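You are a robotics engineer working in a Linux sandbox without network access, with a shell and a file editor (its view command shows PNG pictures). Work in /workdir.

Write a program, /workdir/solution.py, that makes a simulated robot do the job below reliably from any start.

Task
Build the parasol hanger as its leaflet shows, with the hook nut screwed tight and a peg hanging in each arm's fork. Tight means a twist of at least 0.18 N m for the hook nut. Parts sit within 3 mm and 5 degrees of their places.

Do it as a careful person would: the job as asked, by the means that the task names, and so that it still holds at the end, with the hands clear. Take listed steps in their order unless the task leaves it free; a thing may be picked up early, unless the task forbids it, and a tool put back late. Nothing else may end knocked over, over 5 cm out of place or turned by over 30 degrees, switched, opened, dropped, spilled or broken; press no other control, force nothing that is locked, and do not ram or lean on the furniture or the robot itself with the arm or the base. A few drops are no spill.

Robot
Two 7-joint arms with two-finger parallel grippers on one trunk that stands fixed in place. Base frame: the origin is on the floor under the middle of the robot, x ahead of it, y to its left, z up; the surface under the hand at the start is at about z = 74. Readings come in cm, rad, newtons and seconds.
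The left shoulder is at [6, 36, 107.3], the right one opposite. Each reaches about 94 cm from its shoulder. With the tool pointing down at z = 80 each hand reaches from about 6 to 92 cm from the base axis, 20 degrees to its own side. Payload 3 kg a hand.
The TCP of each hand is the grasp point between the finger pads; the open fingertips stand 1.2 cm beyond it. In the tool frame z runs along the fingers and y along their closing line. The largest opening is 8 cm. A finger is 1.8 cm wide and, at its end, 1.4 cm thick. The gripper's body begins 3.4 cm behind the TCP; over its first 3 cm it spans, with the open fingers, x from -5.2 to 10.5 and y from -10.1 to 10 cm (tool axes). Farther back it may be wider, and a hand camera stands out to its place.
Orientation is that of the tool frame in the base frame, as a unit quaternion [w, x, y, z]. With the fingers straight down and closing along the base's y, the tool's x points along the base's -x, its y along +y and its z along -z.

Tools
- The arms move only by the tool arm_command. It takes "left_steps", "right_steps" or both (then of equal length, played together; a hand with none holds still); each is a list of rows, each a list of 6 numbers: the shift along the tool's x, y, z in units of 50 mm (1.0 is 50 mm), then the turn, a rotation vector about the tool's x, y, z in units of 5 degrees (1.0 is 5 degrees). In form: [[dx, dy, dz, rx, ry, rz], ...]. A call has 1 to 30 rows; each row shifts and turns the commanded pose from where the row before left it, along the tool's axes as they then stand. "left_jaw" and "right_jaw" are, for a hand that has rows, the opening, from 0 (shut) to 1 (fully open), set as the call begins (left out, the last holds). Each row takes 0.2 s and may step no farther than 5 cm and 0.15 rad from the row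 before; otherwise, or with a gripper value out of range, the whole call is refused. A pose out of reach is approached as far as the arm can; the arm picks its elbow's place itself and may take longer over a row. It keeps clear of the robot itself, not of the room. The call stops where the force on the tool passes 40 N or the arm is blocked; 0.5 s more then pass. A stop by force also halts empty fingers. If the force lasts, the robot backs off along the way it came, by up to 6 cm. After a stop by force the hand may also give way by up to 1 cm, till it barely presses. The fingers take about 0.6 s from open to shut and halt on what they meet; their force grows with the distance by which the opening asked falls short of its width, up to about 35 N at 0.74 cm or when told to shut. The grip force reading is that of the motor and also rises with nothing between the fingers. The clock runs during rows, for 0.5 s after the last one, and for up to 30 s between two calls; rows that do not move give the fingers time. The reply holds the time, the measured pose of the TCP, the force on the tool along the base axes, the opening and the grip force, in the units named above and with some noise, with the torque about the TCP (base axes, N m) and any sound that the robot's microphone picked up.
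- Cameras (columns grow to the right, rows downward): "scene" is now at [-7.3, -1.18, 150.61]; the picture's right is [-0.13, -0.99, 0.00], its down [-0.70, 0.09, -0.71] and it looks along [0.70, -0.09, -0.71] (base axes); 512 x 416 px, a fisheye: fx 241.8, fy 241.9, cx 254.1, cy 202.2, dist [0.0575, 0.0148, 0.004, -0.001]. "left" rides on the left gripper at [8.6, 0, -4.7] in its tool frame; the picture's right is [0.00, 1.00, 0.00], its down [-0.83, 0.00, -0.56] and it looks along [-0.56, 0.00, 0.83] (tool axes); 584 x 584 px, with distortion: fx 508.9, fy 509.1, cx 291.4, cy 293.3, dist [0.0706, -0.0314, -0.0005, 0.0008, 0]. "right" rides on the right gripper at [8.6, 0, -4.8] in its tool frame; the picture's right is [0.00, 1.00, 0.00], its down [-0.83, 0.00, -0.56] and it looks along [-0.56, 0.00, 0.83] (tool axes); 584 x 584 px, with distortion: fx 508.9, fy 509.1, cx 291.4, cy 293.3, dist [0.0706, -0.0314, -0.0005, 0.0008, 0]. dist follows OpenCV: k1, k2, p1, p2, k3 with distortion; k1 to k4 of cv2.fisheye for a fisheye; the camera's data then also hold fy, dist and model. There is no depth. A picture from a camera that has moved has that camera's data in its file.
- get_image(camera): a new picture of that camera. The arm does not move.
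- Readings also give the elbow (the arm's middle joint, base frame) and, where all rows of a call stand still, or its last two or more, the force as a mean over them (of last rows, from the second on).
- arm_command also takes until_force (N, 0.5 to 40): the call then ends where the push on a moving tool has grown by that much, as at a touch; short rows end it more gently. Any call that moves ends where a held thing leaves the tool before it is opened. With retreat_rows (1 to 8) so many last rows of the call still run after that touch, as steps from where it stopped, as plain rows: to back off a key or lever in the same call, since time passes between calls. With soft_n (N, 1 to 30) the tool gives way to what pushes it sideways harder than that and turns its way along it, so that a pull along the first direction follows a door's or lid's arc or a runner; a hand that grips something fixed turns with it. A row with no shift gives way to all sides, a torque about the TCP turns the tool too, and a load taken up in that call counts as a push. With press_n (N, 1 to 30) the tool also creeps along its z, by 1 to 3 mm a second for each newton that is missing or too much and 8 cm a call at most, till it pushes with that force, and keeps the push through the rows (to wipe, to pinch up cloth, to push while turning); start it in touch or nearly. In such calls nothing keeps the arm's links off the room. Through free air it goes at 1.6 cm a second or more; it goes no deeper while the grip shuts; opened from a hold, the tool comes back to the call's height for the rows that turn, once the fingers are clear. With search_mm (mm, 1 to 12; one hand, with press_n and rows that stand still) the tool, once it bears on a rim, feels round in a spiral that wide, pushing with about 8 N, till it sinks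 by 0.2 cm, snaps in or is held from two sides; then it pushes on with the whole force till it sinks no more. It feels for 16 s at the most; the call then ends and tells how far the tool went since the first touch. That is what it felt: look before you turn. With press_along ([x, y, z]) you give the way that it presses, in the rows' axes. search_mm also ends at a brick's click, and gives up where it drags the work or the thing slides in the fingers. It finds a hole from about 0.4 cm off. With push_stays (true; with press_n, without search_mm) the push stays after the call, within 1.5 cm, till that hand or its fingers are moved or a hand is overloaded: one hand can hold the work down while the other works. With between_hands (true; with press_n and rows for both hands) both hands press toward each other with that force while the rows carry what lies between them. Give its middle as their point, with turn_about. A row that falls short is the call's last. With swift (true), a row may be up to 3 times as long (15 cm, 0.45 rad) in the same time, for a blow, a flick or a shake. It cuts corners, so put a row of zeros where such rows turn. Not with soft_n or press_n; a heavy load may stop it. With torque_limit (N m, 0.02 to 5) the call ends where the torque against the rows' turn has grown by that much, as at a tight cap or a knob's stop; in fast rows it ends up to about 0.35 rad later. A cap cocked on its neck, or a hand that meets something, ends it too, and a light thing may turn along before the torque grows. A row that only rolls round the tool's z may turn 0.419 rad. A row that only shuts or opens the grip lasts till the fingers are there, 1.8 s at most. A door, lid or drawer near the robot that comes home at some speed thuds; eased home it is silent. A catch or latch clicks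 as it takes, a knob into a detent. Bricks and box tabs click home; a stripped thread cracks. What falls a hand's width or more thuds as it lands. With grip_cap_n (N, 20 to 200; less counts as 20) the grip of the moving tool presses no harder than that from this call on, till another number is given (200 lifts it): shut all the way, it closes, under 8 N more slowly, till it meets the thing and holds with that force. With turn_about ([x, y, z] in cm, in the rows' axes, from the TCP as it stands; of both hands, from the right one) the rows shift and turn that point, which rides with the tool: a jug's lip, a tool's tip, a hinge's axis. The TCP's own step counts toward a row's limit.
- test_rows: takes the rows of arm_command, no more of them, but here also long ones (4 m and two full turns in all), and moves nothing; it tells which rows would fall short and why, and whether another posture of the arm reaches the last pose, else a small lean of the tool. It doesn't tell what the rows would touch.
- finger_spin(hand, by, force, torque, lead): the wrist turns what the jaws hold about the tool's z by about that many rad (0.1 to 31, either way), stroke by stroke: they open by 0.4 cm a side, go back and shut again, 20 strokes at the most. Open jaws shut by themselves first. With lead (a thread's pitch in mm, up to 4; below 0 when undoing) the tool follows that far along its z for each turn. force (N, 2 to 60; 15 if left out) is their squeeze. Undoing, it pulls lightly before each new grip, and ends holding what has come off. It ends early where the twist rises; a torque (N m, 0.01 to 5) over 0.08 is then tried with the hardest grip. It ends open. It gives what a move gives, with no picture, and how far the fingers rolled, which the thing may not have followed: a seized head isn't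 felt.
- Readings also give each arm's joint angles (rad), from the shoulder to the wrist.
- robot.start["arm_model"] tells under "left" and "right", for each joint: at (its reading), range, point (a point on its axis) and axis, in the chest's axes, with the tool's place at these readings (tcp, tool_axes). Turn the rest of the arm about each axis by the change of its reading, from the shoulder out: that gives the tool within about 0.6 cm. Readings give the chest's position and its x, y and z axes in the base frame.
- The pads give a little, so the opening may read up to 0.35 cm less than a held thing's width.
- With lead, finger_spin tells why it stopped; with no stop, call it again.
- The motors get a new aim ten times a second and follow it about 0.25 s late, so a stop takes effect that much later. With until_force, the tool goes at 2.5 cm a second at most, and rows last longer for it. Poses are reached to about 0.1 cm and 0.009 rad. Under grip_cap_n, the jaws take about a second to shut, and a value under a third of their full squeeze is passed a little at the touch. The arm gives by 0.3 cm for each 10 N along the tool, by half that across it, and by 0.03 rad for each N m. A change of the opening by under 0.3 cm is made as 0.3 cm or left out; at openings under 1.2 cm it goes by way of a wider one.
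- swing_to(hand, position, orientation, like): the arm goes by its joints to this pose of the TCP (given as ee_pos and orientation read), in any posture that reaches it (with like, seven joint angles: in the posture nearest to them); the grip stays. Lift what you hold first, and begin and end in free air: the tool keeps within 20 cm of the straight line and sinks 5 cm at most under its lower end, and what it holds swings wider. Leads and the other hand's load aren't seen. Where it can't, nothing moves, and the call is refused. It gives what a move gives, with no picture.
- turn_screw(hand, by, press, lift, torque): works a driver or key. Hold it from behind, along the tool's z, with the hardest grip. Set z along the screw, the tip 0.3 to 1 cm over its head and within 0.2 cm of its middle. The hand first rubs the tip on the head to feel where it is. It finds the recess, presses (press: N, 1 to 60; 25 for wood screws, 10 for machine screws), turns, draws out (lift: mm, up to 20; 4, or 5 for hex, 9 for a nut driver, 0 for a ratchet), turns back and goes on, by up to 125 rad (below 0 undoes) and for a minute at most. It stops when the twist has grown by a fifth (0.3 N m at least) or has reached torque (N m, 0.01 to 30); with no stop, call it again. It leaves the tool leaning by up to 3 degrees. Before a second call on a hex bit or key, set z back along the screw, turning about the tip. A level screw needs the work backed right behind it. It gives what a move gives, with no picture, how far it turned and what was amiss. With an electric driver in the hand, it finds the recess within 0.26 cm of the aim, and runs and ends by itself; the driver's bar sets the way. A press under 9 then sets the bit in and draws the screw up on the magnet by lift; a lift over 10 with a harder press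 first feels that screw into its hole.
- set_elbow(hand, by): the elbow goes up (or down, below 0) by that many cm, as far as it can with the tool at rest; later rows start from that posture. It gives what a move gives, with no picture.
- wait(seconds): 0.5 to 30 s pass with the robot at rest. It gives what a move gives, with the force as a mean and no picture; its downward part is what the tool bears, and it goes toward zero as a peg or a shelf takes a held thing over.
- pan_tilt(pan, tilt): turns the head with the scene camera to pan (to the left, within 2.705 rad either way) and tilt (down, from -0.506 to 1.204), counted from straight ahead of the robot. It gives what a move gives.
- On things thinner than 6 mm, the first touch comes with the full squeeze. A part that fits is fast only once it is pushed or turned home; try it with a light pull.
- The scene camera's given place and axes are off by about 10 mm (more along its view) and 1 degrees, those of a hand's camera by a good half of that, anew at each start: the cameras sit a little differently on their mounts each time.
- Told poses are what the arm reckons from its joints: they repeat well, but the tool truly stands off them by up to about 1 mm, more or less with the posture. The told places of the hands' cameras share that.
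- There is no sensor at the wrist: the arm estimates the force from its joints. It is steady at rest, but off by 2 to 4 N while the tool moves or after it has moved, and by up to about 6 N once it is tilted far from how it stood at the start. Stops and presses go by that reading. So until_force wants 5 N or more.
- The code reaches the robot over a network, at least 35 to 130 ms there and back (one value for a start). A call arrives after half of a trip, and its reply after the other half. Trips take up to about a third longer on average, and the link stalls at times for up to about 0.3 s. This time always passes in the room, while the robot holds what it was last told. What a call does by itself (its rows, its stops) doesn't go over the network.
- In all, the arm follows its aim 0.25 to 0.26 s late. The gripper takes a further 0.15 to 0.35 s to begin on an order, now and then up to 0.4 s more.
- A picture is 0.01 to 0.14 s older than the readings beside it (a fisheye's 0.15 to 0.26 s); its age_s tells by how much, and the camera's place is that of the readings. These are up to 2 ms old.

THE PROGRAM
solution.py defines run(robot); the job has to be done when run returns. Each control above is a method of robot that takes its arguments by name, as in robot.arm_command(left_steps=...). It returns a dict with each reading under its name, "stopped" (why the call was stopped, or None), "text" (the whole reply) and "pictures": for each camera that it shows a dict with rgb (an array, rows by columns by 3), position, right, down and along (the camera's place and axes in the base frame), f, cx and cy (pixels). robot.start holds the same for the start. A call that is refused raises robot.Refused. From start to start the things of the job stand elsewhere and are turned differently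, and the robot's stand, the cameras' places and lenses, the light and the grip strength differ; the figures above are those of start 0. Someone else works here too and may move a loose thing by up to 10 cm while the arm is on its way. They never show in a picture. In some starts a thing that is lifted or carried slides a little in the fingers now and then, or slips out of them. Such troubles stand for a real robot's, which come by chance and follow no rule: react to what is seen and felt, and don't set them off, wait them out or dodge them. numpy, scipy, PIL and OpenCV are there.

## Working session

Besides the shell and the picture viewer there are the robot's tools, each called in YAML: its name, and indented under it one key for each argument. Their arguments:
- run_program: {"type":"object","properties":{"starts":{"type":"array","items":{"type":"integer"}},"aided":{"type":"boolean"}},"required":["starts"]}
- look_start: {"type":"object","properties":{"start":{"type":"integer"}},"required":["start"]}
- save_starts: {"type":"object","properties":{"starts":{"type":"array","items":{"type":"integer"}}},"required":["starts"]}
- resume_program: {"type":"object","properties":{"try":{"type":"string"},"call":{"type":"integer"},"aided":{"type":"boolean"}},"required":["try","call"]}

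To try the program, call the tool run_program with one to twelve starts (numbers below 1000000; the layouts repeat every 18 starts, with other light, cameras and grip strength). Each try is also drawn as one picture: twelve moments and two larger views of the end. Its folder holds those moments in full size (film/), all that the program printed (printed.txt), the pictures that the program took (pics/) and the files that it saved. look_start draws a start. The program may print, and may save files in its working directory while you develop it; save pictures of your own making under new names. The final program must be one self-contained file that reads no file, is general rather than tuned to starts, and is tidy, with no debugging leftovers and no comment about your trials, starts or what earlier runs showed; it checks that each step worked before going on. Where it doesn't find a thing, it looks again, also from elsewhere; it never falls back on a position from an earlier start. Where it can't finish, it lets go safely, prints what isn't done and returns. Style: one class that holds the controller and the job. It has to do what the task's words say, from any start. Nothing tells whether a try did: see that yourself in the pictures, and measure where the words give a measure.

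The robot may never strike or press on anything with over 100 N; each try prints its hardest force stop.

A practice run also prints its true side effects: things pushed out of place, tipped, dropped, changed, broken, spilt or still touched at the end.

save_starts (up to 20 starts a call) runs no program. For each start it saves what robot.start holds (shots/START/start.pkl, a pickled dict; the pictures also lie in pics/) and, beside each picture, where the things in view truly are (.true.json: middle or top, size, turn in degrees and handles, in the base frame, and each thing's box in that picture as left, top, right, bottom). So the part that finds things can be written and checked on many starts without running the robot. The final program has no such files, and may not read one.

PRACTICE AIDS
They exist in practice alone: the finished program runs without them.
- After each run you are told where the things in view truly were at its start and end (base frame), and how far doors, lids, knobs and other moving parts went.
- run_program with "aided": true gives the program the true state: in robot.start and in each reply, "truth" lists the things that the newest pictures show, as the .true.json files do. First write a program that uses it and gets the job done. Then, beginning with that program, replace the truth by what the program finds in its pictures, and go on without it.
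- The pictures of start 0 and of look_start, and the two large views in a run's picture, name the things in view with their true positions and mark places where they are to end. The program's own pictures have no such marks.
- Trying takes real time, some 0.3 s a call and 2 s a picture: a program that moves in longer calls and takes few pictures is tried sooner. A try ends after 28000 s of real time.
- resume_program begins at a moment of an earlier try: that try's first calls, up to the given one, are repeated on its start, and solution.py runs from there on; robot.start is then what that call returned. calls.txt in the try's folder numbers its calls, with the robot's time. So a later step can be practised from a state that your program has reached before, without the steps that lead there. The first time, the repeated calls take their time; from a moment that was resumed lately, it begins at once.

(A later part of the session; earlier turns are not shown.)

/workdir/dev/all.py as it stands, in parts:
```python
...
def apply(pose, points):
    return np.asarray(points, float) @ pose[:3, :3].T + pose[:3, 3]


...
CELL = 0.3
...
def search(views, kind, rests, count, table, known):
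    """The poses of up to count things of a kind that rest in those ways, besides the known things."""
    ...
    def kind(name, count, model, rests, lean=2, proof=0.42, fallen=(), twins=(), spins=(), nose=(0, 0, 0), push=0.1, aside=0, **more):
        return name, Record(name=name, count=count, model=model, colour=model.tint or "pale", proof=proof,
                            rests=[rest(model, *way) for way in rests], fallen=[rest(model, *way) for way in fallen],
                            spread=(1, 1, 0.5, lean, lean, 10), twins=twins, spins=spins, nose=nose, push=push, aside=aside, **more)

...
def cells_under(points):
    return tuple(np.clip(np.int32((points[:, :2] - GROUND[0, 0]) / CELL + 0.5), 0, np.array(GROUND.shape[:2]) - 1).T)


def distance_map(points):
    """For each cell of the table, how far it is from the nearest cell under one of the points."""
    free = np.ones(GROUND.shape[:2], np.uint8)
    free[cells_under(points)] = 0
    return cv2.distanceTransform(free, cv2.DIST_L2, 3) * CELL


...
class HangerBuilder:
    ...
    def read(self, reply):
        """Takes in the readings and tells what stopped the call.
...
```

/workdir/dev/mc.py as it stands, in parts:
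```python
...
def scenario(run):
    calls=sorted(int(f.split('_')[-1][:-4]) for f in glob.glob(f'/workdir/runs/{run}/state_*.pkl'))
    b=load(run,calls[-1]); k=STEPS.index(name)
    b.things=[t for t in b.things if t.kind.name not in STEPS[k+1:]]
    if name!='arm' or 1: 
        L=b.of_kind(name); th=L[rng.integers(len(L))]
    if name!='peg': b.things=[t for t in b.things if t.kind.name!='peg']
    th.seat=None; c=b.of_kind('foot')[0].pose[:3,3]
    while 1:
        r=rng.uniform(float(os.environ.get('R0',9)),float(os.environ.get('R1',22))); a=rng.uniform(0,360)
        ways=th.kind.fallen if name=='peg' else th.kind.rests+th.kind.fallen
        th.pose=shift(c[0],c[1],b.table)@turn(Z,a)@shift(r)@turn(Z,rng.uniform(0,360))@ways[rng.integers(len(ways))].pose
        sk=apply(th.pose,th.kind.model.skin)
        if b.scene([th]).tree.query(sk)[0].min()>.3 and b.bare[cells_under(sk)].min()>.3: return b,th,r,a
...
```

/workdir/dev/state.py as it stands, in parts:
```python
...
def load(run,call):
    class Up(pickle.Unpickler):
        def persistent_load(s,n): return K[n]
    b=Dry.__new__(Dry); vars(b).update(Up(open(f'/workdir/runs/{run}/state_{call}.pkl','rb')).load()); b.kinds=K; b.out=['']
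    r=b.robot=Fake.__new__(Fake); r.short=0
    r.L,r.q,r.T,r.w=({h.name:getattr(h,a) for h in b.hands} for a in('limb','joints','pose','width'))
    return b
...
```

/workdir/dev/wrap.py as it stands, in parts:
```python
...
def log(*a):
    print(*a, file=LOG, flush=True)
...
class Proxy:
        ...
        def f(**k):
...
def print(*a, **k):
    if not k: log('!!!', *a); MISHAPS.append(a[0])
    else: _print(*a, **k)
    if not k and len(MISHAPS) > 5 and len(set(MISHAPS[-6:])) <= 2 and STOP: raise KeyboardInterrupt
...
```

View /workdir/v/b.png

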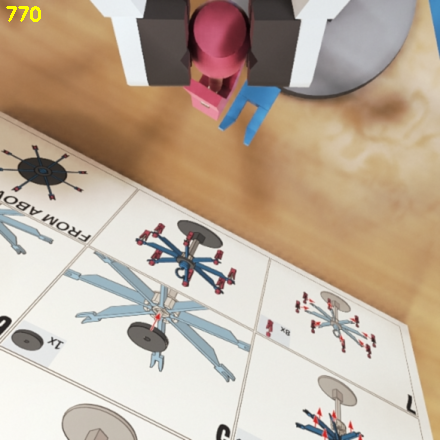

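```bash
cd /workdir; export OMP_NUM_THREADS=1 OPENBLAS_NUM_THREADS=1; sed -n 1,6p src/35_search.py; sed -n 26,62p src/35_search.py; cat > dev/bare.py <<'E'
"""bare.py RUN:CALL... : the map of bare ground"""
exec(open('/workdir/dev/state.py').read()); exec(open('/workdir/dev/util.py').read().split('def sheet')[0][:0])
ims=[]
for a in A:
    b=load(*a.split(':')); im=np.uint8(np.clip(b.bare,0,4)*40+80*(b.bare>.3)); im=np.dstack([im]*3)
    for t in b.things:
        if not t.seat: im[cells_under(apply(t.pose,t.kind.model.skin))]=(255,100,0)
    ims.append(cv2.resize(im[::-1,::-1],None,fx=1.5,fy=1.5,interpolation=0))
cv2.imwrite('/workdir/v/a.png',np.hstack(ims))
E
python dev/bare.py 026_start74:441 026_start74:497
```

```text
# ---------------------------------------------------------------- finding things on the table

CELL = 0.3
GROUND = np.moveaxis(np.mgrid[20:106:CELL, -70:70:CELL], 0, -1)    # the part of the table within the arms' reach


def plan_view(views, images, weights, height):
    """The weighted mean of images, one for each view, as seen from above on a level plane."""
    points = np.column_stack([GROUND.reshape(-1, 2), np.full(GROUND.size // 2, height)])
    total, sum_of_weights = np.zeros(GROUND.shape[:2], np.float32), 1e-3
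    for view, image, weight in zip(views, images, weights):
        pixels, depths = project(view, points)
        seen = in_picture(view, pixels, depths).reshape(total.shape)
        pixels = pixels.reshape(GROUND.shape)
        weight = seen * pick_values(weight, pixels / 4)
        total += weight * pick_values(cv2.GaussianBlur(image, (0, 0), 1), pixels)
        sum_of_weights = sum_of_weights + weight
    nearby = cv2.GaussianBlur(total, (0, 0), 10) / cv2.GaussianBlur(sum_of_weights, (0, 0), 10)
    return (total + 0.1 * nearby) / (sum_of_weights + 0.1), sum_of_weights > 0.5


def open_ground(view, table, others):
    """A quarter-size mask of where a view shows neither the fingers nor those other things."""
    pixels = np.mgrid[:view.size[0]:4, :view.size[1]:4].T
    free = unhidden(view, on_plane(view, pixels.reshape(-1, 2), table), others).reshape(pixels.shape[:2])
    return cv2.erode(np.float32(free), np.ones((3, 3)))


def best_views(views, point, count):
    """The views that have a point nearest to their middle."""
    offsets = [angle_between(point - view.camera[:3, 3], view.camera[:3, 2]) for view in views]
    return [views[i] for i in np.argsort(offsets)[:count] if offsets[i] < 40]


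def search(views, kind, rests, count, table, known):
    """The poses of up to count things of a kind that rest in those ways, besides the known things."""
    others = [(thing.kind.model, thing.pose) for thing in known]
    alike = [pair for pair, thing in zip(others, known) if kind.colour in (thing.kind.colour, "pale") or thing.kind.name == "leaflet"]
    masks = [open_ground(view, table, alike) for view in views]
    tries, found = [], []
    scores = np.empty((sum(len(way.headings) for way in rests), *GROUND.shape[:2]), np.float16)
    for way in rests:
        colour, seen = plan_view(views, [view.tints[kind.colour] for view in views], masks, table + way.height)
1.2402682304382324
```

View /workdir/v/a.png

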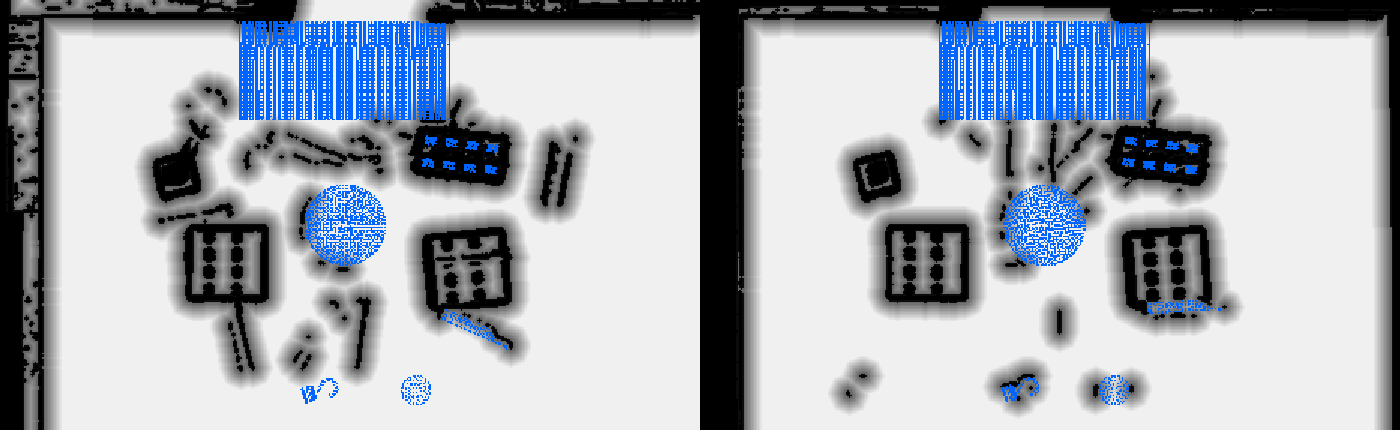

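```bash
cd /workdir; export OMP_NUM_THREADS=1 OPENBLAS_NUM_THREADS=1; cat > dev/bare.py <<'E'
"""bare.py RUN[:CALL]... : the map of bare ground"""
exec(open('/workdir/dev/state.py').read()); import glob
def holders(bare, things, table):
    def disc(radius): return cv2.getStructuringElement(cv2.MORPH_ELLIPSE, (2 * int(radius / CELL) + 1,) * 2)
    crowded = cv2.morphologyEx(np.uint8(bare == 0), cv2.MORPH_CLOSE, disc(float(os.environ.get('A',1.8))))
    for thing in things:
        skin = apply(thing.pose, thing.kind.model.skin)
        if skin[:, 2].min() < table + 0.1: crowded[cells_under(skin)] = 0
    return cv2.morphologyEx(crowded, cv2.MORPH_OPEN, disc(float(os.environ.get('B',2.1))))
ims=[]
for a in A:
    run,*c=a.split(':'); c=c or sorted(int(f.split('_')[-1][:-4]) for f in glob.glob(f'/workdir/runs/{run}/state_*.pkl'))[1:2]
    b=load(run,c[0]); im=np.uint8(255*(b.bare>0)); im=np.dstack([im]*3); h=holders(b.bare,b.things,b.table)>0
    im[h]=im[h]//2+np.uint8([0,0,120])
    for t in b.things:
        if not t.seat and t.kind.name!='leaflet': im[cells_under(apply(t.pose,t.kind.model.skin))]=(255,100,0)
    im=np.ascontiguousarray(im[::-1,::-1][30:,40:-40]); cv2.putText(im,a[4:],(5,250),0,.5,(0,150,0),1); ims.append(im)
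while len(ims)%5: ims.append(ims[0]*0)
cv2.imwrite('/workdir/v/a.png',np.vstack([np.hstack(ims[i:i+5]) for i in range(0,len(ims),5)]))
E
python dev/bare.py 026_start74 026_start74:497 026_start73:851 026_start70 026_start77 026_start85 026_start87 026_start91 025_start56 025_start59 025_start63 025_start65 025_start67 025_start68 025_start69 024_start39 024_start40 024_start42 024_start43 024_start44 024_start46 024_start48 026_start88 026_start73 025_start55
```

```text
1.2468175888061523
```

View /workdir/v/a.png

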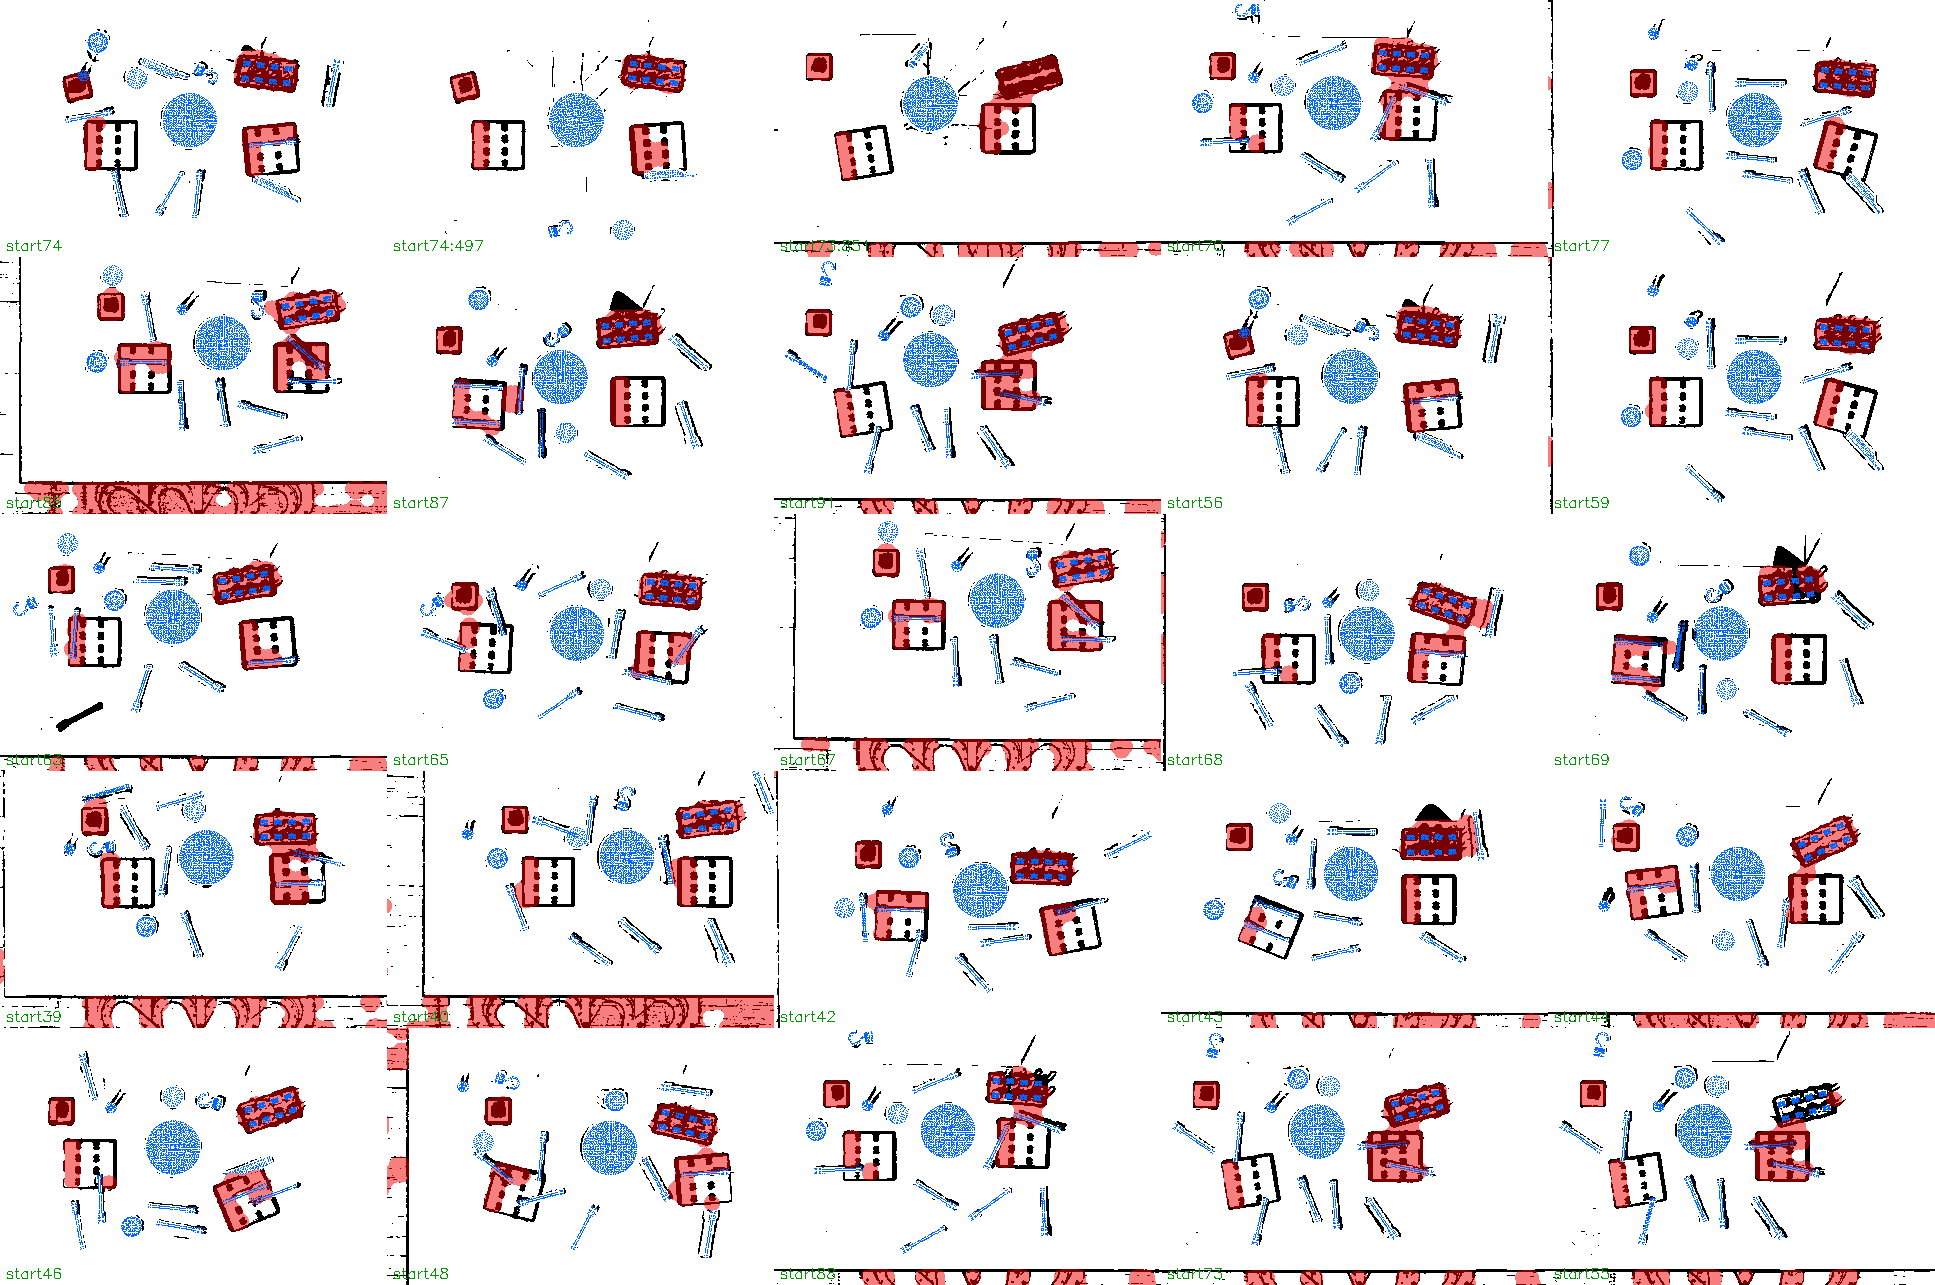

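```bash
cd /workdir; export OMP_NUM_THREADS=1 OPENBLAS_NUM_THREADS=1; python - <<'E'
s=open('dev/bare.py').read()
a=s.index('def holders'); b=s.index('ims=[]')
s=s[:a]+'''def holders(bare, things, table):
    crowded = np.uint8(bare == 0)
    for operation, cells in ((cv2.MORPH_OPEN, 3), (cv2.MORPH_CLOSE, 19), (cv2.MORPH_OPEN, 13)):
        crowded = cv2.morphologyEx(crowded, operation, cv2.getStructuringElement(cv2.MORPH_ELLIPSE if cells>3 else cv2.MORPH_RECT, (cells, cells)))
    return crowded
'''+s[b:]
open('dev/bare.py','w').write(s)
E
python dev/bare.py 026_start74 026_start74:497 026_start73:851 026_start70 026_start77 026_start85 026_start87 026_start91 025_start56 025_start59 025_start63 025_start65 025_start67 025_start68 025_start69 024_start39 024_start40 024_start42 024_start43 024_start44 024_start46 024_start48 026_start88 026_start73 025_start55
```

```text
1.0530815124511719
```

View /workdir/v/a.png

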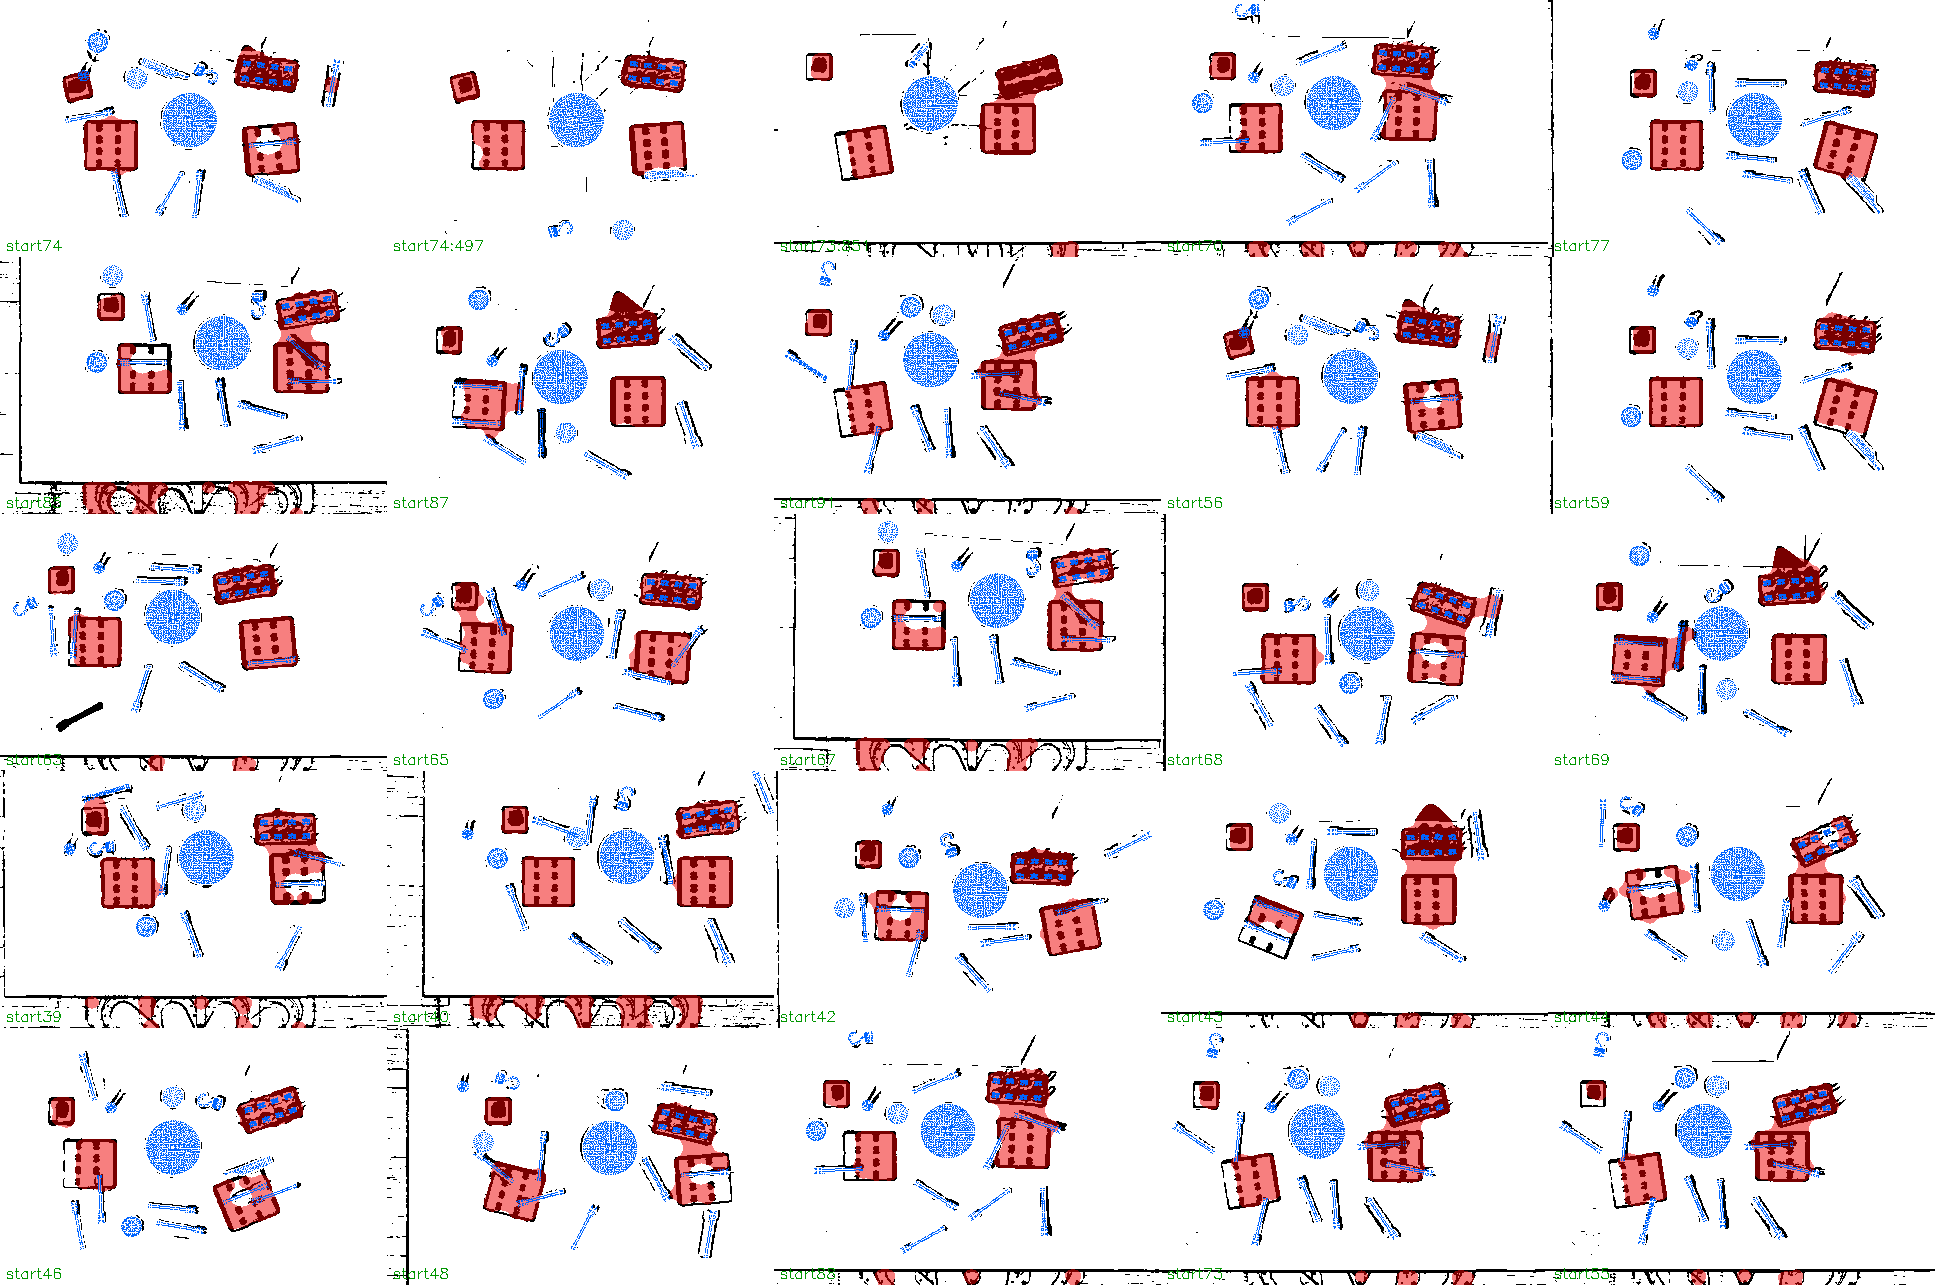

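```bash
cd /workdir; export OMP_NUM_THREADS=1 OPENBLAS_NUM_THREADS=1; python - <<'E'
s=open('dev/bare.py').read()
a=s.index('def holders'); b=s.index('ims=[]')
s=s[:a]+'''def holders(bare, things, table):
    skins = [apply(thing.pose, thing.kind.model.skin) for thing in things]
    lying = np.vstack([skin for skin in skins if skin[:, 2].min() < table + 0.3 and skin[:,2].max()<table+6])
    crowded = np.uint8((bare == 0) & (distance_map(lying) > 1.3))
    for operation, cells in ((cv2.MORPH_CLOSE, 19), (cv2.MORPH_OPEN, 13)):
        crowded = cv2.morphologyEx(crowded, operation, cv2.getStructuringElement(cv2.MORPH_ELLIPSE, (cells, cells)))
    return crowded
'''+s[b:]
open('dev/bare.py','w').write(s)
E
python dev/bare.py 026_start74 026_start74:497 026_start73:851 026_start70 026_start77 026_start85 026_start87 026_start91 025_start56 025_start59 025_start63 025_start65 025_start67 025_start68 025_start69 024_start39 024_start40 024_start42 024_start43 024_start44 024_start46 024_start48 026_start88 026_start73 025_start55
```

```text
1.2091913223266602
```

View /workdir/v/a.png

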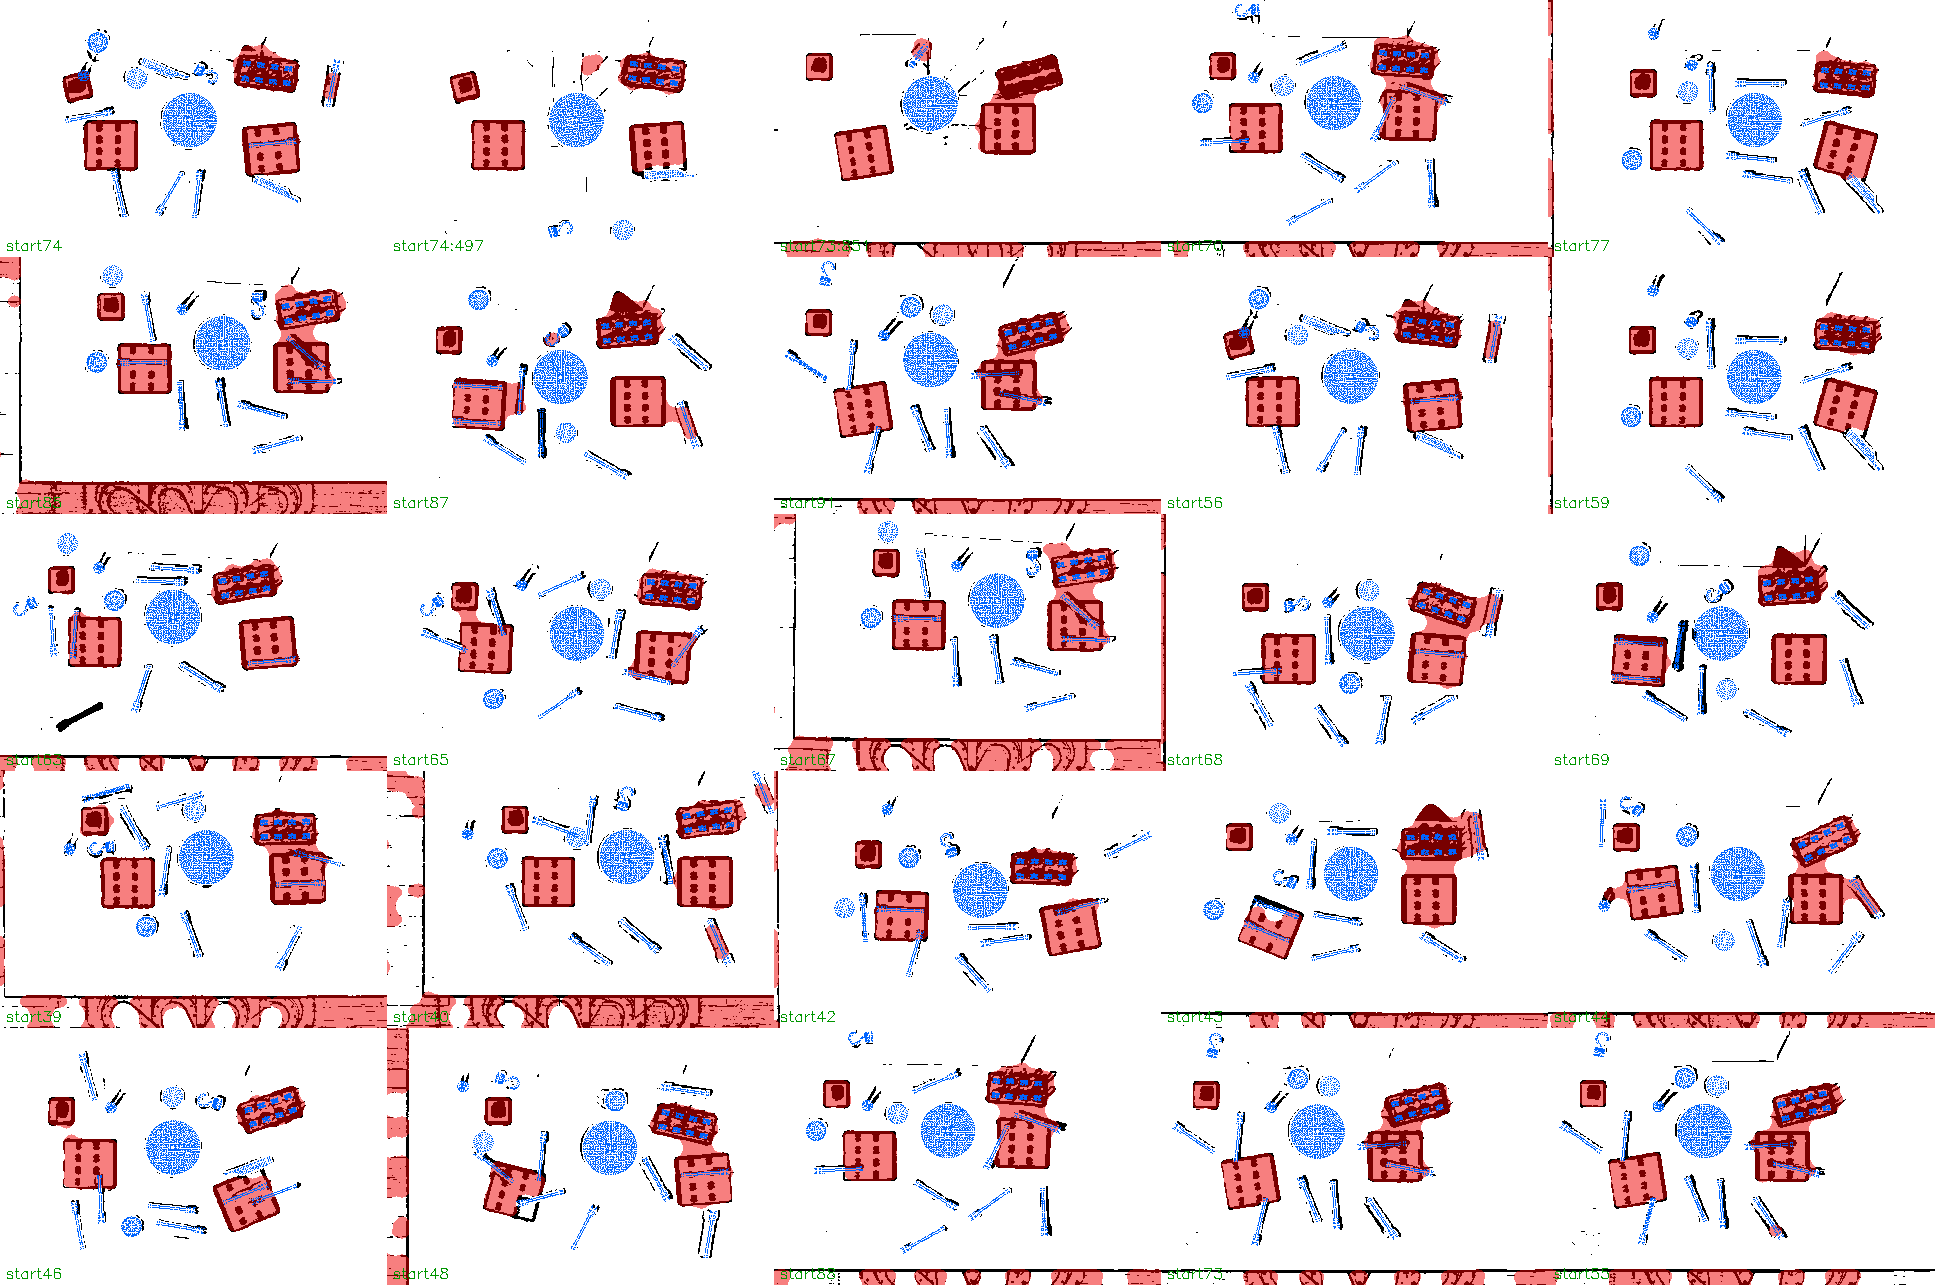

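```bash
cd /workdir; export OMP_NUM_THREADS=1 OPENBLAS_NUM_THREADS=1; cat dev/ed.py; cat src/00_head.py; grep -h -A1 "STOP" /dev/null; python - <<'E'
import glob,re
# force stops in the last move of a grasp, and what came of it
for f in sorted(glob.glob('/workdir/runs/02[0456]_start*/log.txt')):
    L=open(f).read().split('\n')
    for i,l in enumerate(L):
        if "'until_force': 8" in l and 'stopped in row' in l and "_jaw': 0.0" in L[i+1]:
            g=[x for x in L[max(i-25,0):i] if x.startswith('> grasp')]
            print(f[14:25], l.split()[0], g[-1].split()[3][:4] if g else '', re.search(r'arm_c \w (\d+)',l)[1], re.search(r'in row (\d+)',l)[1], re.search(r' w ([\d.]+)',L[i+1])[1])
E
```

```text
def sub(f,a,b):
    f='/workdir/src/'+f+'.py' if '/' not in f else f
    s=open(f).read(); assert s.count(a)==1,(f,s.count(a),a); open(f,'w').write(s.replace(a,b))
def cut(f,a,b,new):
    f='/workdir/src/'+f+'.py' if '/' not in f else f
    s=open(f).read(); assert s.count(a)==1,(f,s.count(a),a); i=s.index(a); j=s.index(b,i) if b else len(s); open(f,'w').write(s[:i]+new+s[j:])
B='60_builder'
"""Builds the parasol hanger: post, hub, eight arms, locking disc, hook nut and eight pegs.

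Lengths are in cm and poses are 4 x 4 matrices in the base frame unless said otherwise. Parts are
located by fitting their models to the edges in the hand cameras' pictures, and every move is
checked against a model of what stands on the table.
"""
from itertools import compress, product, takewhile
from types import SimpleNamespace as Record

import cv2
import numpy as np
from scipy.optimize import least_squares
from scipy.spatial import ConvexHull, cKDTree
from scipy.spatial.transform import Rotation

X, Y, Z = np.eye(3)
inv = np.linalg.inv
norm = np.linalg.norm


# ---------------------------------------------------------------- geometry

def shift(x=0.0, y=0.0, z=0.0):
    pose = np.eye(4)
    pose[:3, 3] = x, y, z
    return pose


def twist(rotvec, about=(0, 0, 0)):
    """The turn by a rotation vector (rad) about a point."""
    pose = np.eye(4)
    pose[:3, :3] = cv2.Rodrigues(np.asarray(rotvec, float))[0]
    pose[:3, 3] = about - pose[:3, :3] @ about
    return pose


def turn(axis, degrees, about=(0, 0, 0)):
    return twist(np.radians(degrees) * np.asarray(axis, float), about)


def frame(origin, axes):
    pose = shift(*origin)
    left, _, right = np.linalg.svd(np.asarray(axes, float))
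    pose[:3, :3] = left @ right
    return pose


def apply(pose, points):
    return np.asarray(points, float) @ pose[:3, :3].T + pose[:3, 3]


def unit(vectors):
    return vectors / np.maximum(norm(vectors, axis=-1, keepdims=True), 1e-12)


def rotvec_of(pose):
    return Rotation.from_matrix(pose[:3, :3]).as_rotvec()


def angle_between(a, b):
    return np.degrees(np.arccos(np.clip(unit(a) @ unit(b), -1, 1)))


def heading(vector):
    return np.degrees(np.arctan2(vector[1], vector[0]))


def blend(a, b, share):
    """The pose that lies that share of the straight way from a to b."""
    pose = a @ twist(share * rotvec_of(inv(a) @ b))
    pose[:3, 3] = a[:3, 3] + share * (b[:3, 3] - a[:3, 3])
    return pose


def apart(a, b):
    """Distance (cm) and angle (degrees) between two poses."""
    return norm(a[:3, 3] - b[:3, 3]), np.degrees(norm(rotvec_of(inv(a) @ b)))


def close(a, b, distance, angle):
    """Whether two poses lie within that distance (cm) and angle (degrees) of each other."""
    return np.all(np.less(apart(a, b), (distance, angle)))


024_start38 #154 arm[ 9 9 0.0
024_start38 #669 arm[ 9 9 0.0
024_start46 #688 nut[ 9 9 3.54
025_start63 #135 arm[ 9 9 0.5
025_start69 #204 nut[ 9 9 2.9
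026_start74 #451 arm[ 9 9 0.0
```

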